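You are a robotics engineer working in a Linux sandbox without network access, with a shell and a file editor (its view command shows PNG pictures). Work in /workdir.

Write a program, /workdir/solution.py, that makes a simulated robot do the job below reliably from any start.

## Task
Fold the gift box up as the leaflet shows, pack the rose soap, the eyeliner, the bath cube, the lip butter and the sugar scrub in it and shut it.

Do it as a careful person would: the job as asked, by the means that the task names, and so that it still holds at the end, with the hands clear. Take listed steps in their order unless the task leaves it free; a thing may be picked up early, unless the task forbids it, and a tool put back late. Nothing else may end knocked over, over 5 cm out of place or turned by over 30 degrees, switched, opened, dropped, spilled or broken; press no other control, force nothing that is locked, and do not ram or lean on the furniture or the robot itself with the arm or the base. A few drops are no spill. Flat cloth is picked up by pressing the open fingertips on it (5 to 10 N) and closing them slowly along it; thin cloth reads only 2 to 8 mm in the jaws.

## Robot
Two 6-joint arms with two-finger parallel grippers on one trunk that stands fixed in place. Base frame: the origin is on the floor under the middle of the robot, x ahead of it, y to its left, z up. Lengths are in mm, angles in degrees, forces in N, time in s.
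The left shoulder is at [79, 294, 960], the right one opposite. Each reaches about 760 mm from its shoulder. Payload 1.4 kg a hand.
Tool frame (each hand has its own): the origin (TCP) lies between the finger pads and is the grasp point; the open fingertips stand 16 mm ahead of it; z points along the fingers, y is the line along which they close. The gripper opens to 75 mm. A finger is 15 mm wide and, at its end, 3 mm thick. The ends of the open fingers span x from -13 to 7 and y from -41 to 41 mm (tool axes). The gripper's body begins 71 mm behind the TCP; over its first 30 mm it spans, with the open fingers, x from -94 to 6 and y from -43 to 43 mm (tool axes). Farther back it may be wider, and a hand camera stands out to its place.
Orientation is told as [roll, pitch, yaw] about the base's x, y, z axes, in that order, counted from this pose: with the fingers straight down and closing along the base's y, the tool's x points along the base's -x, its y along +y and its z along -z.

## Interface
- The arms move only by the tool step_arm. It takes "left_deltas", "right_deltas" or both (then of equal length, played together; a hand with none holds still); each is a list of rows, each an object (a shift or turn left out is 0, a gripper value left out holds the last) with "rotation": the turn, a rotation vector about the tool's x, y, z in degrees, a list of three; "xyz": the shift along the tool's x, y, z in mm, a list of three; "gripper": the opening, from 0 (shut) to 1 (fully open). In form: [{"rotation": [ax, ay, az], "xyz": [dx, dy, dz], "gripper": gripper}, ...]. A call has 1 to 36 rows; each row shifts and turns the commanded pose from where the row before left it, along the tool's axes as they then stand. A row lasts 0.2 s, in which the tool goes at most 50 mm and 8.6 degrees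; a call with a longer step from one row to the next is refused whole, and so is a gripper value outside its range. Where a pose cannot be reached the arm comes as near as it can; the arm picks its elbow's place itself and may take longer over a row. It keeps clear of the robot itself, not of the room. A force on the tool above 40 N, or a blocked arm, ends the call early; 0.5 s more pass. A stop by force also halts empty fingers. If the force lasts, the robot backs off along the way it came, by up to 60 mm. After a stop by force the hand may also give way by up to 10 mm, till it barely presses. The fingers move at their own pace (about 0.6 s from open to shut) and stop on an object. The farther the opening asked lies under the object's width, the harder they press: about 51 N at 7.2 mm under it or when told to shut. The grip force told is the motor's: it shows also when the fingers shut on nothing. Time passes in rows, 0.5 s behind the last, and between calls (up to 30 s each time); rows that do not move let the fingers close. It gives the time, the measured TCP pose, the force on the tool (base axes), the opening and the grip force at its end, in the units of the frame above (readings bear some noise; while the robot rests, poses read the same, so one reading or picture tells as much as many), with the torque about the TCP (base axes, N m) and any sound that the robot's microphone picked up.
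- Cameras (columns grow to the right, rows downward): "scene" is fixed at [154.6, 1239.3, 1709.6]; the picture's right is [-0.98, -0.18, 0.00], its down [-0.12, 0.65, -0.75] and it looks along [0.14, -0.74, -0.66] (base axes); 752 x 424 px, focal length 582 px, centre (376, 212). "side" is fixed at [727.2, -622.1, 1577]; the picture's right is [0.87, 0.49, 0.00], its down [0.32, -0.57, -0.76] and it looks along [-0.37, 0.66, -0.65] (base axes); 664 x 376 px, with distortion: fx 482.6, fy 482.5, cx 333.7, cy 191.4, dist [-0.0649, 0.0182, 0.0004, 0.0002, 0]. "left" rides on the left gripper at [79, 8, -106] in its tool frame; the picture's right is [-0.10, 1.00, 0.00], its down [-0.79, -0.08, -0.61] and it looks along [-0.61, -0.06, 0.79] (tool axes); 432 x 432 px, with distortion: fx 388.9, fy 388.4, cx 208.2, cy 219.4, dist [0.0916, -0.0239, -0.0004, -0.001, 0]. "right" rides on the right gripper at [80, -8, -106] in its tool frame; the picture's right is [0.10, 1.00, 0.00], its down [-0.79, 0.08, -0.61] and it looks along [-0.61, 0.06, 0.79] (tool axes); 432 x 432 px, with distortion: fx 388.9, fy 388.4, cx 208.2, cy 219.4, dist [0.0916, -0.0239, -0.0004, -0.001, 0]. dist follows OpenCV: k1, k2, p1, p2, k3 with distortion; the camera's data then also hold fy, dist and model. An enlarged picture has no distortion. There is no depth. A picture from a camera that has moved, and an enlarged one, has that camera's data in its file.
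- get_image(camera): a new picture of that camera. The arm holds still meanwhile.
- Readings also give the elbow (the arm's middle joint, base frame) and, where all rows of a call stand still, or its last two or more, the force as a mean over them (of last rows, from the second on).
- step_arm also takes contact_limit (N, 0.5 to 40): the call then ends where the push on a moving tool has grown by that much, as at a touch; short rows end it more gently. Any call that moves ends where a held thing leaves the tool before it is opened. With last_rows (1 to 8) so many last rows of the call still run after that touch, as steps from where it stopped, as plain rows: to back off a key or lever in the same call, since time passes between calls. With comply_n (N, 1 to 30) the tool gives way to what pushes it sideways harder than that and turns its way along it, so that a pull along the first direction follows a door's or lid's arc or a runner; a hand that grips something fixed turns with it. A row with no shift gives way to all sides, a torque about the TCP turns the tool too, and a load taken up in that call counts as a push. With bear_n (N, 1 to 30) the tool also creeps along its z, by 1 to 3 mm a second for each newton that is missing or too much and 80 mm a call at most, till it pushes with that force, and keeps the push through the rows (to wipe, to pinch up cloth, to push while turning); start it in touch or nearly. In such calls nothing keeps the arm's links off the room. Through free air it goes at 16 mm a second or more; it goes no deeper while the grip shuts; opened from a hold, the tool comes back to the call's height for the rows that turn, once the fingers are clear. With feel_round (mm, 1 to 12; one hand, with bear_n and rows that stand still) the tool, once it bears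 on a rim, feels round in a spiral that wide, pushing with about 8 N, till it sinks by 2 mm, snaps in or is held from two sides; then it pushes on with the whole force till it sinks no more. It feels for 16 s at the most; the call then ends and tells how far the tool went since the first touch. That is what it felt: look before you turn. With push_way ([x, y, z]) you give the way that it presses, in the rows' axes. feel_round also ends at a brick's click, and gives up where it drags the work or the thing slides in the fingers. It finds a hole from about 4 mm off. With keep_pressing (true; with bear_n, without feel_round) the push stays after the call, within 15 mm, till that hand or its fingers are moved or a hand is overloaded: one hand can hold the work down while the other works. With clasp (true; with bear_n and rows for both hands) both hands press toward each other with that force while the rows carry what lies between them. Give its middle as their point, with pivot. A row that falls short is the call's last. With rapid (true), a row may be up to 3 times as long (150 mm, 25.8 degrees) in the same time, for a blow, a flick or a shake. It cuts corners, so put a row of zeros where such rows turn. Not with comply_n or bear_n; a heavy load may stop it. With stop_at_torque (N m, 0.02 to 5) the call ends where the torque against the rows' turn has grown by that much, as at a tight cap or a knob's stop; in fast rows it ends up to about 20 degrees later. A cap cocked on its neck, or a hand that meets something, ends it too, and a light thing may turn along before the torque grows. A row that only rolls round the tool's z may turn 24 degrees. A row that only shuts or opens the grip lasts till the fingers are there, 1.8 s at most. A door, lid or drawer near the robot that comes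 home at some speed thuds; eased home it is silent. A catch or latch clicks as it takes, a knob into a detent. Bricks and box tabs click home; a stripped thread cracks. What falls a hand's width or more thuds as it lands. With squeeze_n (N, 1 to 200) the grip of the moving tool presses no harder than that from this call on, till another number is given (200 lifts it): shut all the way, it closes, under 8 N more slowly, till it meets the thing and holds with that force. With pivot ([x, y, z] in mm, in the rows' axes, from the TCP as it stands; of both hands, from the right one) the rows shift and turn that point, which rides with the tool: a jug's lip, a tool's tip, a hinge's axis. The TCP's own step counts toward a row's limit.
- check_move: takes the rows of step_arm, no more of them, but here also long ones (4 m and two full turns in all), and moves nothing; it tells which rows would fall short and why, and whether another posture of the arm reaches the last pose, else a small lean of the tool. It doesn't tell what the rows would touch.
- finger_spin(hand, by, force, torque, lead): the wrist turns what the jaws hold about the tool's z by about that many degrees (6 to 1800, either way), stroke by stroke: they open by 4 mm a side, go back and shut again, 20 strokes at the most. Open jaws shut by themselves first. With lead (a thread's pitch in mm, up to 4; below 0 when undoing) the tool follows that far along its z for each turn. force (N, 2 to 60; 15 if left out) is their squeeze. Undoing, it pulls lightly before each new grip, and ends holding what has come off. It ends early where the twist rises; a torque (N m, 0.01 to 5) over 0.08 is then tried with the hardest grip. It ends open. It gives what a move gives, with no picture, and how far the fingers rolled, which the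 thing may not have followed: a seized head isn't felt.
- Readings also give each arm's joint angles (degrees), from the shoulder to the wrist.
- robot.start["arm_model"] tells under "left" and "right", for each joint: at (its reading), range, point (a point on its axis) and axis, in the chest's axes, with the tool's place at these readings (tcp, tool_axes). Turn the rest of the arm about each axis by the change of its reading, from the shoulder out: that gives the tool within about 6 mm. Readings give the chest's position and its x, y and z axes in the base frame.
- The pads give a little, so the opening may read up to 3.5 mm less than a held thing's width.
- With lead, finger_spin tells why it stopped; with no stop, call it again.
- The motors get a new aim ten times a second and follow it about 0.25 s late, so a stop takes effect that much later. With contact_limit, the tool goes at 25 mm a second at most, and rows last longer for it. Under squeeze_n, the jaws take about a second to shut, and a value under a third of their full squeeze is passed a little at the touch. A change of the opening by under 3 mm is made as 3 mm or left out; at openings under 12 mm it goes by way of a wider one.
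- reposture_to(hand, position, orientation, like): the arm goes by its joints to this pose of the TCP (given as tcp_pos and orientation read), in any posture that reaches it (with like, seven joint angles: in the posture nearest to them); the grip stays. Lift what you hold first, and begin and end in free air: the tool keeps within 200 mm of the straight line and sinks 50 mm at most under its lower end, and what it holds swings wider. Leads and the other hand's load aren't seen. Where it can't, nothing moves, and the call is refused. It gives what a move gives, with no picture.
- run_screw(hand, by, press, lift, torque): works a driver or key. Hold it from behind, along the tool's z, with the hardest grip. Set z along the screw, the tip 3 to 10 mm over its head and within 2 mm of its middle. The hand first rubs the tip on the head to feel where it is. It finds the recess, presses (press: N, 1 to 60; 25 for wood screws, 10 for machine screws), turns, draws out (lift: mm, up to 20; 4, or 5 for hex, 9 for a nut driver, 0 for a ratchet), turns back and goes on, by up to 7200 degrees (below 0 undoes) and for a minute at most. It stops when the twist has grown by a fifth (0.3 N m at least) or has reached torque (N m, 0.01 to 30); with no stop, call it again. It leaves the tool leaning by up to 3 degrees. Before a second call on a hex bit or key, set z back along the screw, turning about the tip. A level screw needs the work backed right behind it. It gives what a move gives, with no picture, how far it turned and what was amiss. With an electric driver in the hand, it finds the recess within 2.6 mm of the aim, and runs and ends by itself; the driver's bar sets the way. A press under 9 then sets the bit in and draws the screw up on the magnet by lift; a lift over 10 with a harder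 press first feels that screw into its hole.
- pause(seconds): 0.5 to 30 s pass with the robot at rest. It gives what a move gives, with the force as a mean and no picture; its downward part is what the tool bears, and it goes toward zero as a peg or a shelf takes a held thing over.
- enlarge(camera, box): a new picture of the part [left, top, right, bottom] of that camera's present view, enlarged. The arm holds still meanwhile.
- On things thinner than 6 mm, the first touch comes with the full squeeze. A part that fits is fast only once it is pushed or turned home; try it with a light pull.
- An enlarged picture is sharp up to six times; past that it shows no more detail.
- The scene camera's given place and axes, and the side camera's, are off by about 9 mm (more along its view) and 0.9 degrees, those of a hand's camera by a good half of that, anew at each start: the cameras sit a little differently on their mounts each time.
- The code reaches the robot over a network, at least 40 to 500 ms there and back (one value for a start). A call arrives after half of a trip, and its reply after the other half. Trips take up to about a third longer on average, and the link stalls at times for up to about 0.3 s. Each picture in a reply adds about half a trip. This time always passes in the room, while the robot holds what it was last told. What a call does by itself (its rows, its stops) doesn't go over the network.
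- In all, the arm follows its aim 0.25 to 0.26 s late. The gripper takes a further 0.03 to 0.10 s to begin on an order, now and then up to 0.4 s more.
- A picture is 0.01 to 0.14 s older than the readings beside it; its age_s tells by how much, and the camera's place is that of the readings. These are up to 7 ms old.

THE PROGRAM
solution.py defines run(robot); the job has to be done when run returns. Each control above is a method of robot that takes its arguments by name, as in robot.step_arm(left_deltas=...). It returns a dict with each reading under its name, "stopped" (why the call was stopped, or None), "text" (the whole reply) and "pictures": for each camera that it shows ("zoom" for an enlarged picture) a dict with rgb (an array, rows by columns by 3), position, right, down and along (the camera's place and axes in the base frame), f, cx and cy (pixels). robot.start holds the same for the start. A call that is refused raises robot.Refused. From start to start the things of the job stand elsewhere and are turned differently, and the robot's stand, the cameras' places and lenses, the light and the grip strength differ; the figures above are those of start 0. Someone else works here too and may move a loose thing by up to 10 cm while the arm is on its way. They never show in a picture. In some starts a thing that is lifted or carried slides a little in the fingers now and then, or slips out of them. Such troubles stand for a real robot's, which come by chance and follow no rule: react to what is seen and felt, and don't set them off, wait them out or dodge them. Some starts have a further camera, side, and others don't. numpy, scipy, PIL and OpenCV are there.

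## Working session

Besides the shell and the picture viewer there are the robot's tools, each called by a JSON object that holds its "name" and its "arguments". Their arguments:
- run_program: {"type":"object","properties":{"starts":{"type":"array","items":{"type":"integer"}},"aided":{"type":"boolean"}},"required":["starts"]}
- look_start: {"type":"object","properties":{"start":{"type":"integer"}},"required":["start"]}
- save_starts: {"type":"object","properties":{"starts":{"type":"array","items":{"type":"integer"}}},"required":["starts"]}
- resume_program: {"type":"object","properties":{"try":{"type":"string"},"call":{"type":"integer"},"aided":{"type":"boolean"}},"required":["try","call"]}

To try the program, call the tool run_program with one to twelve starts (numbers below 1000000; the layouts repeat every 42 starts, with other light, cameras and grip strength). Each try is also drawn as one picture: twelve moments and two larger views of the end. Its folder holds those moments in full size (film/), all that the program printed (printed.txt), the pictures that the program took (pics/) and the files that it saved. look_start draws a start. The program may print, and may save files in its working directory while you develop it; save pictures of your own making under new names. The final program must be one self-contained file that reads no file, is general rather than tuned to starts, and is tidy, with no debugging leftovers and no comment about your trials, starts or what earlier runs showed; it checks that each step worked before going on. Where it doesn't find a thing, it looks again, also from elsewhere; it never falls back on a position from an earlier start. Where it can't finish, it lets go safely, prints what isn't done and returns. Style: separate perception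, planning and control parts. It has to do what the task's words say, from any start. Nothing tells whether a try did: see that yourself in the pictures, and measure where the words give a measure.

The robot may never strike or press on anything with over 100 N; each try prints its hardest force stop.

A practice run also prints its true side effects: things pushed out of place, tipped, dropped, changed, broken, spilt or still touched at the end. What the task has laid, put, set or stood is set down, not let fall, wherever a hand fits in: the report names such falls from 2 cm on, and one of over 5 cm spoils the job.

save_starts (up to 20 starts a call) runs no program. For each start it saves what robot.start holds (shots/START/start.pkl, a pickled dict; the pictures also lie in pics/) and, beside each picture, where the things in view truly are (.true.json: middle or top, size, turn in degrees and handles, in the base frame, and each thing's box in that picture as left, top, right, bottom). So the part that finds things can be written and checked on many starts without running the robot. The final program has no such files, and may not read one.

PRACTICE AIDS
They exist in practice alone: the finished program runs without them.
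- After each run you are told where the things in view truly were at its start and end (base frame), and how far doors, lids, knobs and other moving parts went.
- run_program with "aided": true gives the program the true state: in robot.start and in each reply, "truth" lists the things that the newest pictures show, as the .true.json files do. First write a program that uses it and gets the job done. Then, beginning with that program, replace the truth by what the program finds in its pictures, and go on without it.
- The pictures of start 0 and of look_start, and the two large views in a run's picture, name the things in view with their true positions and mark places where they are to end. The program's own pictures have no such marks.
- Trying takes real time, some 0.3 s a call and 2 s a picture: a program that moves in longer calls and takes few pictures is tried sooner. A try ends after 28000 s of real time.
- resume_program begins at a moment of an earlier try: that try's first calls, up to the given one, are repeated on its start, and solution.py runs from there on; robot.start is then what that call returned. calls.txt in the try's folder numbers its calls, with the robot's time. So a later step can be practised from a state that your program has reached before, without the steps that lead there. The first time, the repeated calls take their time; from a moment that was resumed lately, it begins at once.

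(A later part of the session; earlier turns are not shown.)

View /workdir/tmp/m.png

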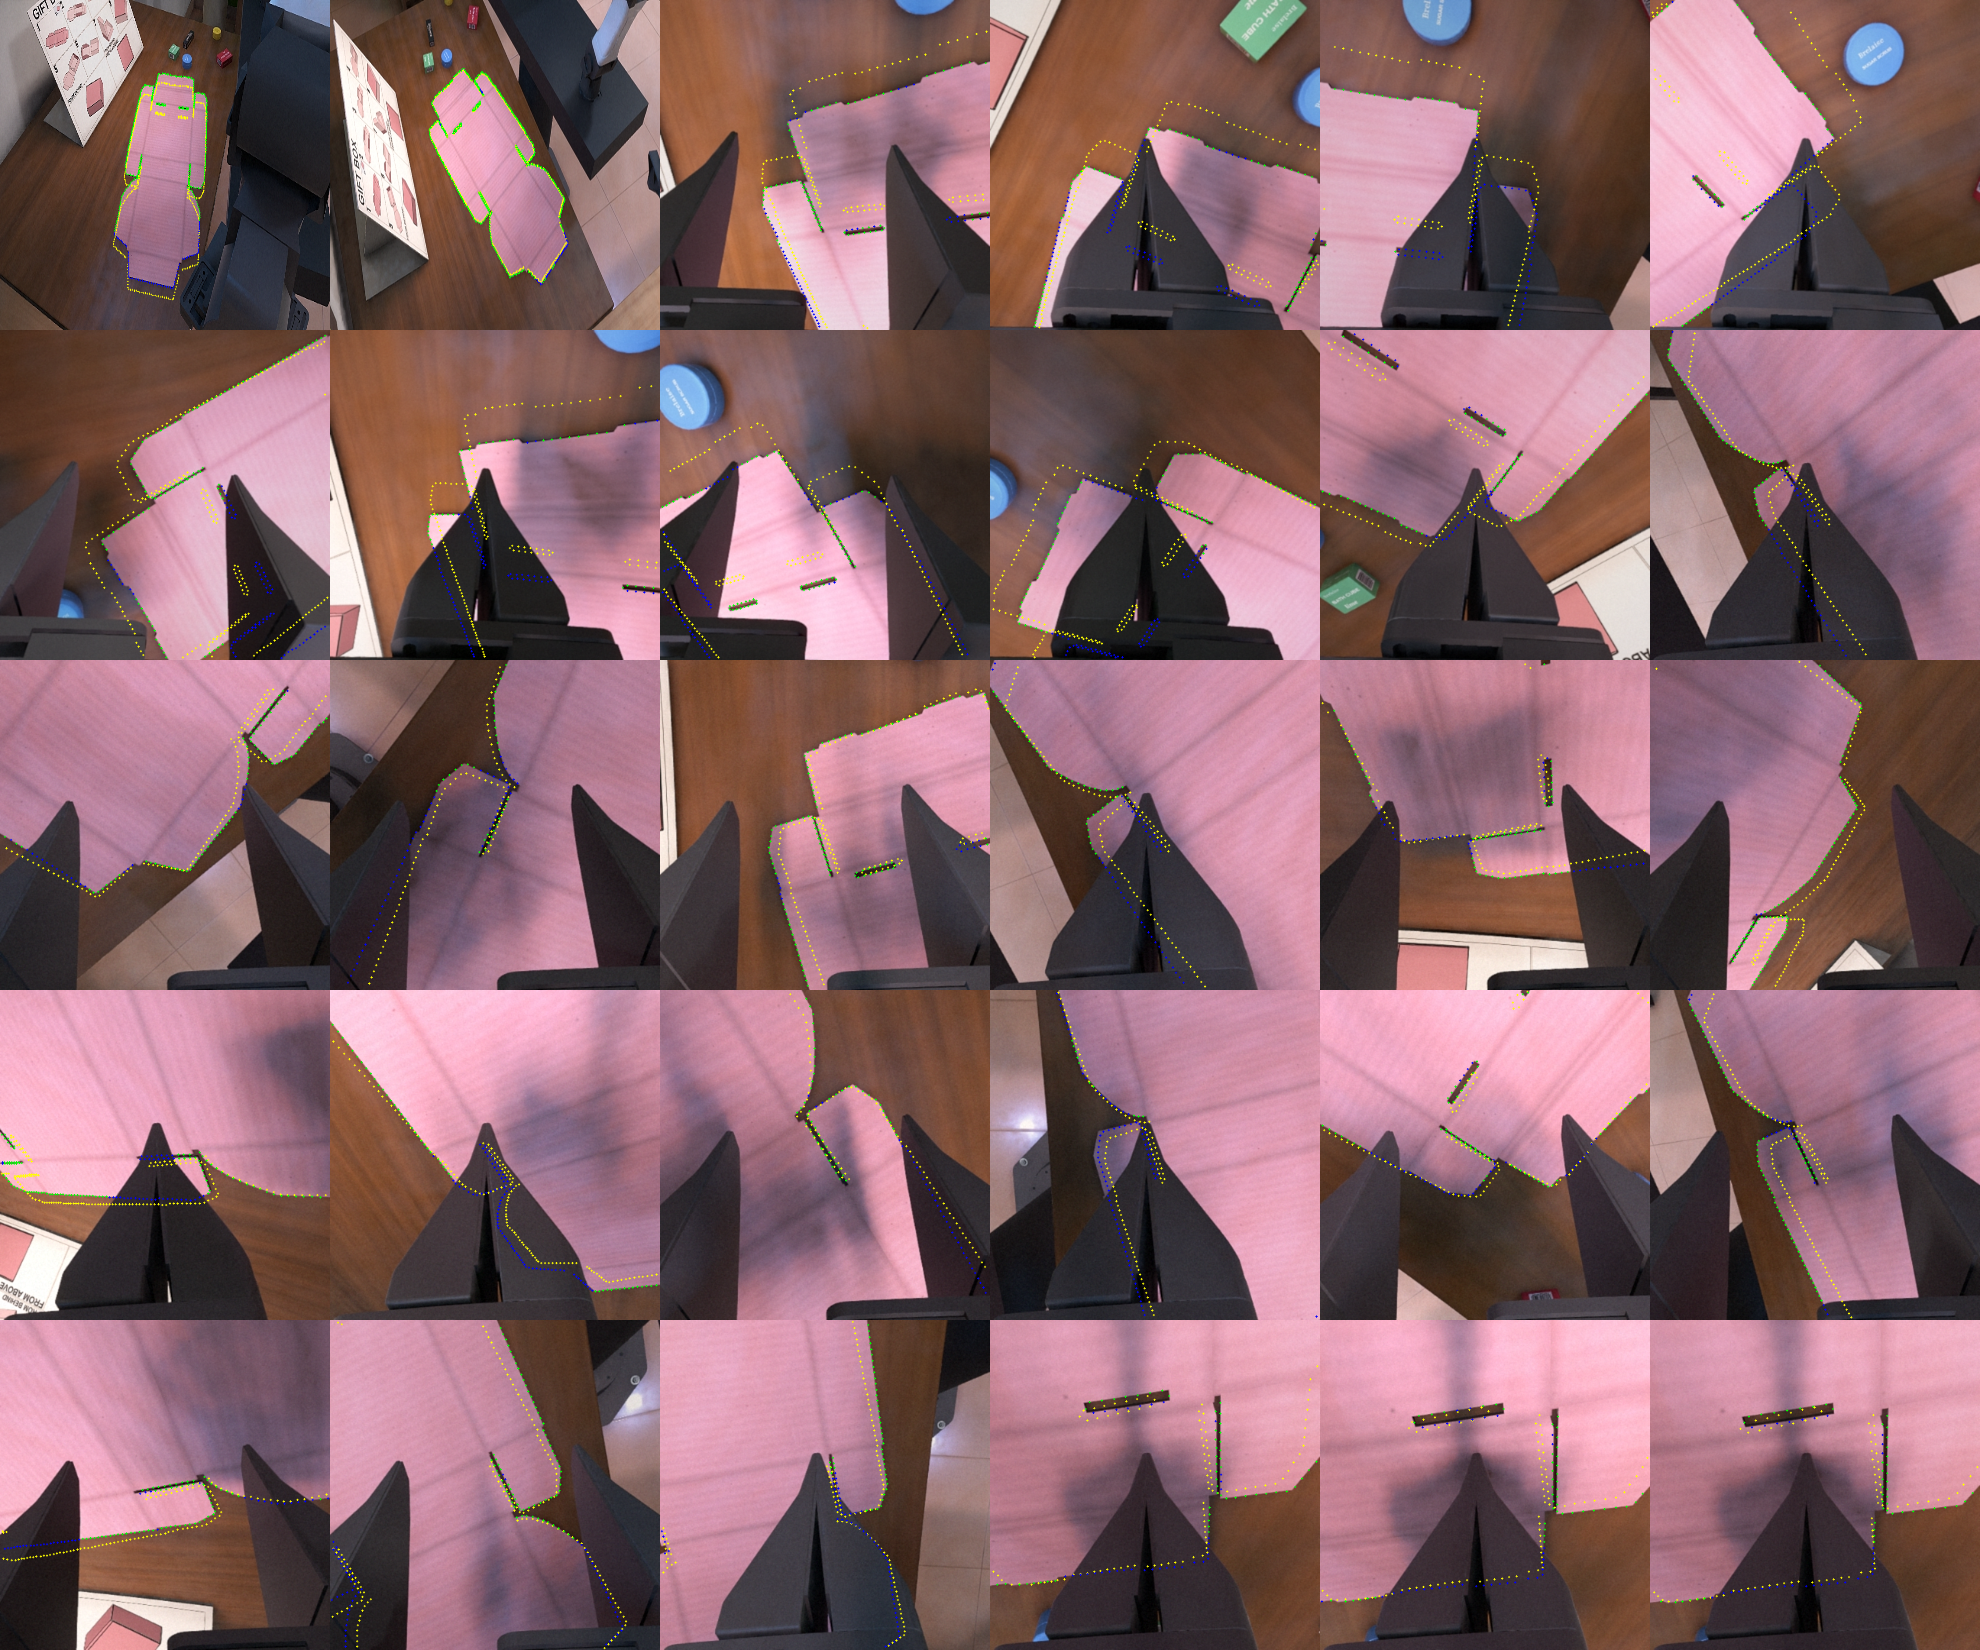

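```bash
cd /workdir; ls; wc -l src/* dev/* tmp/*.py
```

```text
dev
pics
runs
shots
solution.py
src
start0
tmp
  134 src/a_geometry.py
  151 src/c_box.py
   11 dev/e1.py
   23 dev/e2.py
   16 dev/e3.py
   32 dev/e4.py
   15 dev/e5.py
   27 dev/e6.py
    7 dev/e7.py
   21 dev/e8.py
   33 dev/e9.py
  189 dev/e_base.py
   11 dev/mk.py
   60 tmp/e_fit0.py
   15 tmp/mont.py
   14 tmp/t1.py
   22 tmp/tiltmap.py
   26 tmp/util.py
  807 total
```

```bash
cd /workdir; cat src/a_geometry.py src/c_box.py
```

```text
"""Fold the gift box, pack the five gifts and shut it.

The file has five parts: geometry, models (robot and box), perception, planning and control.
Lengths are in mm, angles in degrees, forces in N.
"""
import itertools
from dataclasses import dataclass, field, replace

import cv2
import numpy as np
from scipy import ndimage

# ======================================================================================
# Geometry
# ======================================================================================

X, Y, UP = np.eye(3)
TABLE_Z = 740.0


def unit(v):
    v = np.asarray(v, float)
    return v / np.linalg.norm(v, axis=-1, keepdims=True)


def cross(a, b):
    return np.array([a[1] * b[2] - a[2] * b[1], a[2] * b[0] - a[0] * b[2], a[0] * b[1] - a[1] * b[0]])


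def sind(angle):
    return np.sin(np.radians(angle))


def cosd(angle):
    return np.cos(np.radians(angle))


def wrap(angle, period=360.0):
    return (angle + period / 2) % period - period / 2


def turn(vector):
    """Rotation matrix of a rotation vector."""
    return cv2.Rodrigues(np.radians(np.asarray(vector, float)))[0]


def turn_vector(rotation):
    return np.degrees(cv2.Rodrigues(np.ascontiguousarray(rotation))[0].ravel())


def heading(angle):
    return np.array([cosd(angle), sind(angle), 0.0])


def bearing(v):
    return np.degrees(np.arctan2(v[1], v[0]))


def flat(p, z=0.0):
    return np.array([p[0], p[1], z], float)


def polygon_planes(polygon):
    """Outward normals and offsets of the sides of a convex polygon."""
    polygon = np.asarray(polygon, float)
    step = np.roll(polygon, -1, 0) - polygon
    normals = unit(np.stack([step[:, 1], -step[:, 0]], 1))
    normals *= np.sign(((polygon - polygon.mean(0)) * normals).sum(1))[:, None]
    return normals, (normals * polygon).sum(1)


def sample_image(image, pixels):
    """Bilinear values of an image at pixel places of any shape."""
    places = np.asarray(pixels, np.float32).reshape(-1, 2)
    count = len(places)
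    places = np.pad(places, ((0, -count % 1024 + 1024 * (count == 0)), (0, 0))).reshape(-1, 1024, 2)
    values = cv2.remap(image, places, None, cv2.INTER_LINEAR, borderMode=cv2.BORDER_REPLICATE)
    return values.reshape(-1, *image.shape[2:])[:count].reshape(np.shape(pixels)[:-1] + image.shape[2:])


@dataclass(frozen=True, eq=False)
class Camera:
    """A pinhole camera; the columns of `axes` are its right, down and along directions."""
    position: np.ndarray
    axes: np.ndarray
    focal: np.ndarray
    centre: np.ndarray
    dist: np.ndarray
    size: np.ndarray

    @classmethod
    def of(cls, picture):
        axes = np.stack([picture[k] for k in ("right", "down", "along")], 1).astype(float)
        u, _, vt = np.linalg.svd(axes)
        return cls(np.array(picture["position"], float), u @ vt,
                   np.array([picture["f"], picture.get("fy", picture["f"])], float),
                   np.array([picture["cx"], picture["cy"]], float),
                   np.array(picture.get("dist", np.zeros(5)), float),
                   np.array(picture["rgb"].shape[1::-1]))

    def placed(self, position, axes):
        return replace(self, position=position, axes=axes)

    def nudged(self, change):
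        """The camera shifted and turned by six numbers in its own axes."""
        return self.placed(self.position + self.axes @ change[:3], self.axes @ turn(change[3:]))

    def depth(self, points):
        return (points - self.position) @ self.axes[:, 2]

    def project(self, points):
        local = (points - self.position) @ self.axes
        xy = local[..., :2] / np.maximum(local[..., 2:], 1.0)
        if self.dist.any():
            k1, k2, p1, p2, k3 = self.dist
            x, y = xy[..., 0], xy[..., 1]
            r2 = np.minimum(x * x + y * y, 1.5)
            gain = 1 + r2 * (k1 + r2 * (k2 + r2 * k3))
            xy = np.stack([x * gain + 2 * p1 * x * y + p2 * (r2 + 2 * x * x),
                           y * gain + p1 * (r2 + 2 * y * y) + 2 * p2 * x * y], -1)
        return xy * self.focal + self.centre

    def rays(self, pixels):
        pixels = np.asarray(pixels, float)
        matrix = np.array([[self.focal[0], 0, self.centre[0]], [0, self.focal[1], self.centre[1]], [0, 0, 1]])
        xy = cv2.undistortPoints(pixels.reshape(-1, 1, 2), matrix, self.dist).reshape(pixels.shape)
        return np.concatenate([xy, np.ones_like(xy[..., :1])], -1) @ self.axes.T

    def on_level(self, pixels, z):
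        rays = self.rays(pixels)
        return self.position + rays * ((z - self.position[2]) / np.minimum(rays[..., 2:], -1e-3))

    def shows(self, pixels, border=2.0):
        return ((pixels > border) & (pixels < self.size - 1 - border)).all(-1)


# ======================================================================================
# Models: the box
# ======================================================================================
# The flat blank has the axes u (to the box's right) and v (to its back); w is across the card.

CARD = 3.0
FLOOR_Z = TABLE_Z + CARD


@dataclass(frozen=True, eq=False)
class Panel:
    """A convex panel. Its first side is the crease to its parent; `cut` lists its cut edges as polylines."""
    parent: str
    hinge: tuple
    outward: tuple
    outline: tuple
    cut: tuple

    def mirrored(self, parent):
        def flip(points):
            return tuple((-u, v) for u, v in points)
        return Panel(parent, *flip((self.hinge, self.outward)), flip(self.outline), tuple(map(flip, self.cut)))


def _panels():
    def both(*lines):
        return lines + tuple(tuple((-u, v) for u, v in line) for line in lines)

    def trapezium(a, b):
        return ((-a[0], a[1]), a, b, (-b[0], b[1]))

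    def ear(s):
        rim = ((132.4, 84.6 * s), (132.4, 123.5 * s), (122.1, 143.3 * s), (84.9, 143.3 * s), (84.9, 84.6 * s))
        return Panel("right side", (108.0, 83.2 * s), (0, s), ((84.9, 83.2 * s), (132.4, 83.2 * s)) + rim[1:-1], (rim,))

    wing = ((77.5, 146.0), (85.7, 148.1), (94.4, 153.7), (104.2, 164.3), (113.0, 178.0), (121.9, 196.0),
            (121.9, 278.7), (77.7, 296.4))
    right = {
        "side": Panel("base", (81.5, 0.0), (1, 0), ((81.5, -84.6), (81.5, 84.6), (134.3, 84.6), (134.3, -84.6)),
                      (((134.3, -84.6), (134.3, 84.6)),)),
        "front ear": ear(-1), "back ear": ear(1),
        "wing": Panel("lid", (76.8, 237.0), (1, 0), wing[-1:] + wing[:-1], (wing,))}
    panels = {
        "base": Panel(None, (0.0, 0.0), (0, 1), trapezium((81.5, -86.5), (81.5, 86.5)), ()),
        "front": Panel("base", (0.0, -86.5), (0, -1), trapezium((82.8, -86.5), (82.8, -141.0)),
                       both(((82.8, -88.0), (82.8, -141.0)))),
        "top": Panel("front", (0.0, -139.5), (0, -1), trapezium((78.5, -139.5), (78.5, -146.3)), ()),
        "inner": Panel("top", (0.0, -146.3), (0, -1), trapezium((78.5, -146.3), (75.4, -197.4)),
                       both(((78.5, -146.3), (75.4, -197.4), (63.0, -197.4)), ((60.1, -200.5), (29.5, -200.5)))
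                       + (((26.0, -197.4), (-26.0, -197.4)),)),
        "back": Panel("base", (0.0, 86.5), (0, 1), trapezium((81.4, 86.5), (81.4, 139.8)),
                      both(((81.4, 88.0), (81.4, 139.8)))),
        "lid": Panel("back", (0.0, 139.5), (0, 1), trapezium((77.4, 139.5), (77.4, 302.4)), ()),
        "tuck": Panel("lid", (0.0, 302.4), (0, 1), trapezium((71.8, 302.4), (60.3, 348.0)),
                      (((71.8, 304.0), (60.3, 348.0), (-60.3, 348.0), (-71.8, 304.0)),))}
    for name, panel in right.items():
        panels["right " + name] = panel
        panels["left " + name] = panel.mirrored(panel.parent.replace("right", "left"))
    return panels


PANELS = _panels()
NAMES = list(PANELS)
INDEX = {name: i for i, name in enumerate(NAMES)}
SLOTS = [((s * 26.2, -82.6), (s * 63.3, -82.6), (s * 63.3, -77.6), (s * 26.2, -77.6)) for s in (1, -1)]
_PLANES = [polygon_planes(panel.outline) for panel in PANELS.values()]
SIDE_NORMALS = np.array([np.resize(n, (8, 2)) for n, _ in _PLANES])
SIDE_OFFSETS = np.array([np.resize(d, 8) for _, d in _PLANES])


class Box:
    """The box's state: x, y and yaw of its base, then the angle of each crease."""

    def __init__(self, values):
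        self.values = np.array(values, float)
        self.axes = turn(UP * self.values[2])
        self.centre = flat(self.values, TABLE_Z + CARD / 2)
        rotations, origins = [self.axes], [self.centre]
        for name, angle in zip(NAMES[1:], self.values[3:]):
            panel = PANELS[name]
            rotation, origin = rotations[INDEX[panel.parent]], origins[INDEX[panel.parent]]
            hinge = flat(panel.hinge)
            bent = rotation @ turn([panel.outward[1] * angle, -panel.outward[0] * angle, 0])
            rotations.append(bent)
            origins.append(origin + (rotation - bent) @ hinge)
        self.rotations, self.origins = np.array(rotations), np.array(origins)

    @classmethod
    def blank(cls, x, y, yaw):
        return cls([x, y, yaw] + [0] * (len(NAMES) - 1))

    @staticmethod
    def slot(name):
        return 2 + INDEX[name]

    def __getitem__(self, name):
        return self.values[self.slot(name)]

    @property
    def place(self):
        return self.values[:3]

    def moved(self, place):
        return Box(np.concatenate([place, self.values[3:]]))

    def bent(self, angles):
        values = self.values.copy()
        for name, angle in angles.items():
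            values[self.slot(name)] = angle
        return Box(values)

    def at(self, u, v, height=0.0):
        """A point in the base's axes, at a height over the table."""
        return flat(self.centre + self.axes @ [u, v, 0], TABLE_Z + height)

    def local(self, points):
        return (points - flat(self.centre, TABLE_Z)) @ self.axes

    def on(self, name, u, v, w=0.0):
        """Where a point of the flat blank is now."""
        return self.origins[INDEX[name]] + self.rotations[INDEX[name]] @ [u, v, w]

    def carry(self, owners, points):
        return self.origins[owners] + np.einsum("nij,nj->ni", self.rotations[owners], points)

    def in_panels(self, points):
        """Points in the axes of each panel: panels x points x 3."""
        return (points[None] - self.origins[:, None]) @ self.rotations

    @staticmethod
    def beyond_outline(local):
        """How far points, given for each panel, lie outside its outline."""
        return (local[..., :2] @ SIDE_NORMALS.transpose(0, 2, 1) - SIDE_OFFSETS[:, None]).max(-1)

    def distances(self, points):
        """Distance of points to each panel: panels x points."""
        local = self.in_panels(points)
        return np.hypot(np.maximum(self.beyond_outline(local), 0), local[..., 2]) - CARD / 2

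    def crossings(self, eye, points, slack=0.0):
        """Where the rays from `eye` through points meet each panel, in mm behind the points (inf: not at all)."""
        start = self.in_panels(eye[None])
        way = self.in_panels(points) - start
        share = -start[..., 2] / np.where(np.abs(way[..., 2]) < 1e-6, 1e-6, way[..., 2])
        hit = (self.beyond_outline(start + way * share[..., None]) < slack) & (share > 0)
        return np.where(hit, (share - 1) * np.linalg.norm(points - eye, axis=1), np.inf)

    def corners(self, names=NAMES):
        return np.array([self.on(name, u, v) for name in names for u, v in PANELS[name].outline])
```

```bash
cd /workdir; cat dev/e_base.py dev/mk.py
```

```text
import numpy as np, cv2, pickle, time
from scipy.spatial.transform import Rotation as Rot
np.set_printoptions(precision=1,suppress=True,linewidth=200)
R0=np.diag([-1.,1.,-1.])
def rpy(a): return Rot.from_euler('xyz',a,degrees=True).as_matrix()@R0
def torpy(R): return Rot.from_matrix(R@R0).as_euler('xyz',degrees=True)
def rv(v): return Rot.from_rotvec(np.radians(v)).as_matrix()
def logr(R): return np.degrees(Rot.from_matrix(R).as_rotvec())
LOG=[]
class Bot:
    def __init__(s,robot):
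        s.robot=robot; s.r=dict(robot.start); s.cmd={}
        s.last=s.r
        if RESUME:
            LOG.extend(RESUME['log']);s.cams=RESUME['cams'];s.cmd=dict(LOG[-1]['cmd']);s.r={**LOG[-1]['state'],**s.r}
        else:
            s.cams=robot.start['pictures']
            for h in ('left','right'): s.sync(h)
    def pose(s,h): return np.array(s.r[h+'_tcp_pos'],float),rpy(s.r[h+'_orientation'])
    def sync(s,h): s.cmd[h]=s.pose(h)
    def call(s,name,**k):
        r=getattr(s.robot,name)(**k); s.r.update(r); s.last=r
        LOG.append(dict(name=name,args=k,r={a:b for a,b in r.items() if a!='pictures'},cmd=dict(s.cmd),state={a:b for a,b in s.r.items() if a not in('pictures','truth','text','arm_model')}))
        return r
    def rows(s,h,poses,grip=None):
        p,R=s.cmd[h];out=[]
        for q,Q in poses:
            row={'xyz':[float(x) for x in R.T@(q-p)],'rotation':[float(x) for x in logr(R.T@Q)]}
            if grip is not None: row['gripper']=grip
            out.append(row);p,R=q,Q
        s.cmd[h]=(p,R);return out
    def line(s,h,p,R=None,v=40,w=8,n=None):
        p0,Q=s.cmd[h];p=np.array(p,float);R=Q if R is None else R
        d=logr(Q.T@R)
        n=n or max(1,int(np.ceil(max(np.linalg.norm(p-p0)/v,np.linalg.norm(d)/w))))
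        return [(p0+(p-p0)*(i+1)/n,Q@rv(d*(i+1)/n)) for i in range(n)]
    def play(s,h,poses,grip=None,**k):
        for i in range(0,len(poses),36):
            r=s.call('step_arm',**{h+'_deltas':s.rows(h,poses[i:i+36],grip)},**k)
            if r['stopped'] or 'out of reach' in r['text']: print('STOP',str(r['stopped'])[:70],[x for x in r['text'].split('\n') if 'reach' in x]);s.sync(h);LOG[-1]['cmd']=dict(s.cmd);break
        return r
    def go(s,h,p,R=None,grip=None,v=40,w=8,n=None,**k):
        return s.play(h,s.line(h,p,R,v,w,n),grip,**k)
    def show(s,h,tag=''):
        p,R=s.pose(h);c,C=s.cmd[h]
        print(tag,h,'t',s.r['time'],'p',p,'err',p-c,logr(R@C.T),'F',np.array(s.r[h+'_wrist_force']),'w',s.r[h+'_width'],s.last.get('stopped'))
def save(): pickle.dump(LOG,open('log.pkl','wb'))
def Rx(a): return rv([a,0,0])
def Ry(a): return rv([0,a,0])
def Rz(a): return rv([0,0,a])
RZ=np.array([[0,0,1.],[0,1,0],[-1,0,0]])
LO=np.array([-148,-88,2,-88,2,-118.]);HI=np.array([173,118,175,88,178,118.])
L1=264.;L2=np.hypot(245,60);A2=np.degrees(np.arctan2(60,245))
def ik(h,p,R):
    sg=1 if h=='left' else -1
    W=np.asarray(p,float)-166.3*R[:,2]-44*R[:,0]-[60,300*sg,960]
    yaw=np.degrees(np.arctan2(W[1],W[0]))
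    M=Rz(-yaw)@R@RZ.T
    b=np.degrees(np.arcsin(np.clip(M[1,0],-1,1)));a=np.degrees(np.arctan2(-M[2,0],M[0,0]))
    c=np.degrees(np.arctan2(-M[1,2],M[1,1]))
    x=np.hypot(W[0],W[1])-20-74*np.cos(np.radians(a));z=W[2]+74*np.sin(np.radians(a))
    d=np.hypot(x,z)
    if d>L1+L2-0.01 or d<20: return None
    q2=np.degrees(np.arctan2(x,z)-np.arccos((L1**2+d*d-L2**2)/(2*L1*d)))
    el=np.degrees(np.arccos((L1**2+L2**2-d*d)/(2*L1*L2)))
    q3=180-el+A2
    q4=a-q2-(q3-90)
    return np.array([-sg*yaw,q2,q3,q4,90+sg*b,-sg*c])
def margin(h,p,R):
    q=ik(h,p,R)
    return -99 if q is None else min((q-LO).min(),(HI-q).min(),q[2]-A2-8)
def frame(z,y=None,x=None):
    z=np.array(z,float);z/=np.linalg.norm(z)
    if y is not None:
        x=np.cross(y,z)
    else: x=np.array(x,float)-z*(z@np.array(x,float))
    x/=np.linalg.norm(x)
    return np.stack([x,np.cross(z,x),z],1)
def proj(c,P):
    P=np.asarray(P,float)-c['position']
    z=P@c['along'];x=P@c['right']/z;y=P@c['down']/z
    if 'dist' in c:
        k1,k2,p1,p2,k3=c['dist'];r2=x*x+y*y
        g=1+k1*r2+k2*r2**2+k3*r2**3
        x,y=x*g+2*p1*x*y+p2*(r2+2*x*x),y*g+p1*(r2+2*y*y)+2*p2*x*y
    return np.stack([c['f']*x+c['cx'],c.get('fy',c['f'])*y+c['cy']],-1)
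def zoom(b,cam,P,size):
    c=b.cams[cam];u,v=proj(c,P);d=(np.array(P)-c['position'])@c['along']
    hh=size*c['f']/d/2;H,W=c['rgb'].shape[:2]
    return b.call('enlarge',camera=cam,box=[int(max(0,u-hh)),int(max(0,v-hh)),int(min(W,u+hh)),int(min(H,v+hh))])
def tr(b,tag=''):
    T={t['name']:t for t in b.last.get('truth') or []}
    s=' '.join('%s=%.0f'%(''.join(w[0] for w in n.split()[2:]),t['now']) for n,t in sorted(T.items()) if 'now' in t)
    g=T.get('gift box')
    print('   ',tag,'T',(g['centre'],g['yaw'],g['tilt']) if g else None,s)
    return T
JP=np.array([[60,0,-40.9],[80,0,0],[80,0,264.],[325,0,324],[399,0,363.5],[434.3,0,324]])
JA=np.array([[0,0,-1.],[0,1,0],[0,1,0],[0,1,0],[0,0,1],[-1,0,0]])
Q0=np.array([0,0,90,0,90,0.])
def chain(h,q):
    sg=1 if h=='left' else -1
    R=np.eye(3);t=np.array([0,300.*sg,960]);P=[];A=[];Fr=[]
    for i in range(6):
        a=JA[i]*(sg if i in(0,4,5) else 1)
        P.append(t+R@JP[i]);A.append(R@a)
        r=rv(a*(q[i]-Q0[i]));t=t+R@(JP[i]-r@JP[i]);R=R@r;Fr.append((t,R))
    return t+R@[565.3,0,280],R@RZ,np.array(P),np.array(A),Fr
def jac(h,q,pt=None):
    p,R,P,A,_=chain(h,q)
    if pt is not None: p=pt
    return np.vstack([np.cross(A,p-P).T,A.T])
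def jq(s,h): return np.delete(np.array(s[h+'_joint angles'],float),2)
KQ=np.array([300,350,300,20,10,13.])
def tip(p,R): return np.array(p,float)-16*R[:,2]
def ff(h,pt,R,F):
    q=ik(h,tip(pt,R),R);J=jac(h,q,np.array(pt,float))[:3]/1000
    return chain(h,q+np.degrees(J.T@np.array(F,float)/KQ))[:2]
def tipnow(b,h):
    p,R=b.pose(h);return p+16*R[:,2]
def sh(b,h,tag=''):
    T={t['name']:t for t in b.last.get('truth') or []}
    s=' '.join('%s=%.0f'%(''.join(w[0] for w in n.split()[2:]),t['now']) for n,t in sorted(T.items()) if 'now' in t and abs(t['now'])>0.5)
    g=T.get('gift box')
    print(tag,h[0],'t%.0f'%b.r['time'],tipnow(b,h),'F',np.array(b.r[h+'_wrist_force']),'w%.0f'%b.r[h+'_width'],(g['centre'],g['yaw'],g['tilt']) if g else None,s)
def box(b):
    g=[t for t in b.r['truth'] if t['name']=='gift box'][0];C=np.array(g['centre']);B=Rz(g['yaw'])
    return (lambda u,v,z:C+B@[u,v,z]),B
def ffp(h,pt,R,F,off=(0,0,16),M=(0,0,0)):
    pt=np.array(pt,float);q=ik(h,pt-R@np.array(off,float),R)
    J=jac(h,q,pt);tau=J[:3].T@np.array(F,float)/1000+J[3:].T@np.array(M,float)
    return chain(h,q+np.degrees(tau/KQ))[:2]
UP=np.array([0,0,1.])
def hand(n,th,be,fl):
    return rv(np.cross(n,UP)*th)@frame([0,0,-1],y=n*fl)@Ry(be)
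def jmove(b,h,p,R,grip=None,z=860):
    p0,Q=b.cmd[h];P=[]
    if p0[2]<z: P+=b.line(h,[p0[0],p0[1],z]);p0=P[-1][0]
    p1=np.array([p[0],p[1],max(z,p[2])])
    qa,qb=ik(h,p0,Q),ik(h,p1,R)
    for n in range(1,200):
        L=[chain(h,qa+(qb-qa)*i/n)[:2] for i in range(n+1)]
        if all(np.linalg.norm(a[0]-c[0])<45 and np.linalg.norm(logr(a[1].T@c[1]))<8.3 for a,c in zip(L,L[1:])): break
    P+=L[1:]
    n=int(np.ceil((p1[2]-p[2])/30))
    P+=[(p1+(p-p1)*(i+1)/n,R) for i in range(n)]
    return b.play(h,P,grip)
FL={'ls':((-81.5,0),(-1,0),53),'rs':((81.5,0),(1,0),53),'rw':((76.8,237),(1,0),45),'lw':((-76.8,237),(-1,0),45),'t':((0,302.4),(0,1),45.6),'iw':((0,-139.5),(0,-1),58)}
def hinge(b,k):
    W,B=box(b);(u,v),n,L=FL[k]
    return W(u,v,0)*[1,1,0]+[0,0,743],B@[n[0],n[1],0],L
def pick(h,H,n,ths):
    return max(((min(margin(h,tip(H,hand(n,t,be,fl)),hand(n,t,be,fl)) for t in ths)-abs(be)*.2,be,fl) for be in(0,-15,-30) for fl in(1,-1)))
def pry(b,h,k,top=42,D=25,sq=30):
    H,n,L=hinge(b,k);m,be,fl=pick(h,H,n,(0,top));print(k,'pry',round(m),be,fl)
    w=min(75,L+22);A=H-n*10
    off=np.array([7 if be<0 else 0,-fl*(w/2+1),16]);R=hand(n,-3,be,fl)
    jmove(b,h,A-R@off+[0,0,10],R,grip=w/75)
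    b.go(h,A-R@off+[0,0,-3],R,n=3)
    b.go(h,*ffp(h,A,R,[0,0,-D],off),n=3);sh(b,h,'press')
    b.go(h,*b.cmd[h],grip=(L-5)/75,n=1,squeeze_n=sq);sh(b,h,'squeeze')
    w1=b.r[h+'_width'];A=A+n*(w-w1)/2;off[1]=-fl*(w1/2+1)
    b.play(h,[ffp(h,A,hand(n,x,be,fl),[0,0,-D],off) for x in np.linspace(-3,top,9)[1:]]);sh(b,h,top)
    R=hand(n,top,be,fl)
    b.go(h,*ffp(h,A,R,[0,0,0],off),n=2)
    b.go(h,b.cmd[h][0]+[0,0,8],grip=(w1+10)/75,n=2)
    b.go(h,b.cmd[h][0]+[0,0,40]);sh(b,h,'rest')
def pinch(b,h,k,top,lean=15,zc=9,deep=8):
    H,n,L=hinge(b,k);m,be,fl=pick(h,H,n,(-lean,0,top));print(k,'pinch',round(m),be,fl)
    R=hand(n,-lean,be,fl);off=np.array([7 if be<0 else 0,0,16]);C=H+n*(L-18)+[0,0,zc-3]
    jmove(b,h,C-R@off,R,grip=56/75);sh(b,h,'over')
    b.go(h,*b.cmd[h],grip=0,n=1,squeeze_n=200);sh(b,h,'closed')
    def at(t):
        R=hand(n,t,be,fl);return C*[1,1,0]+[0,0,742]+deep*(UP*np.cos(np.radians(t))-n*np.sin(np.radians(t))),R
    a0=-lean
    for a in (30,top):
        b.play(h,[ffp(h,*at(x),[0,0,-8],off) for x in np.linspace(a0,a,int(abs(a-a0)/6)+2)[1:]]);a0=a;sh(b,h,a)
    b.play(h,[(at(x)[0]-at(x)[1]@off+[0,0,5],at(x)[1]) for x in np.linspace(top,5,int(top/6)+2)],grip=0.2)
    b.go(h,b.cmd[h][0]+[0,0,70],grip=0.4);sh(b,h,'rest')
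def drag(b,h,uv,to,yaw,D=10):
    W,B=box(b);P=W(*uv,0)*[1,1,0]+[0,0,743];y0=logr(B)[2]
    R=rpy([0,0,-20 if h=='left' else 20]);jmove(b,h,tip(P+[0,0,10],R),R,grip=1)
    b.go(h,tip(P-[0,0,3],R),n=3)
    b.go(h,*ffp(h,P,R,[0,0,-D]),n=2)
    Q=np.array([*to,743.])+Rz(yaw)@[*uv,0];d=Q-P;F=d/np.linalg.norm(d)*.45*D+[0,0,-D]
    n=int(max(np.linalg.norm(d)/15,abs(yaw-y0)/4))+2
    b.go(h,*ffp(h,P,R,F),n=1)
    b.play(h,[ffp(h,P+d*t,Rz((yaw-y0)*t)@R,F) for t in np.linspace(0,1,n)]);R=Rz(yaw-y0)@R
    b.go(h,*ffp(h,Q,R,[0,0,-D]),n=1)
    b.go(h,tip(Q+[0,0,5],R),R,n=2);b.go(h,tip(Q+[0,0,60],R));sh(b,h,'dragged')
import sys,pickle,base64,glob,re,os
src=open('/workdir/dev/e_base.py').read()
head='RESUME=None\n'
if len(sys.argv)>2:
    d=glob.glob(f'/workdir/runs/{sys.argv[2]}*')[0];n=int(sys.argv[3])
    L=pickle.load(open(d+'/log.pkl','rb'))[:n]
    s=int(re.search(r'start(\d+)',d).group(1))
    st=pickle.load(open(f'/workdir/shots/{s}/start.pkl','rb'))
    cams={k:{a:(b if a!='rgb' else b[...,:0]) for a,b in v.items()} for k,v in st['pictures'].items()}
    head='import pickle,base64\nRESUME=pickle.loads(base64.b64decode(%r))\n'%base64.b64encode(pickle.dumps(dict(log=L,cams=cams)))
open('/workdir/solution.py','w').write(head+src+open('/workdir/dev/'+sys.argv[1]).read())
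```

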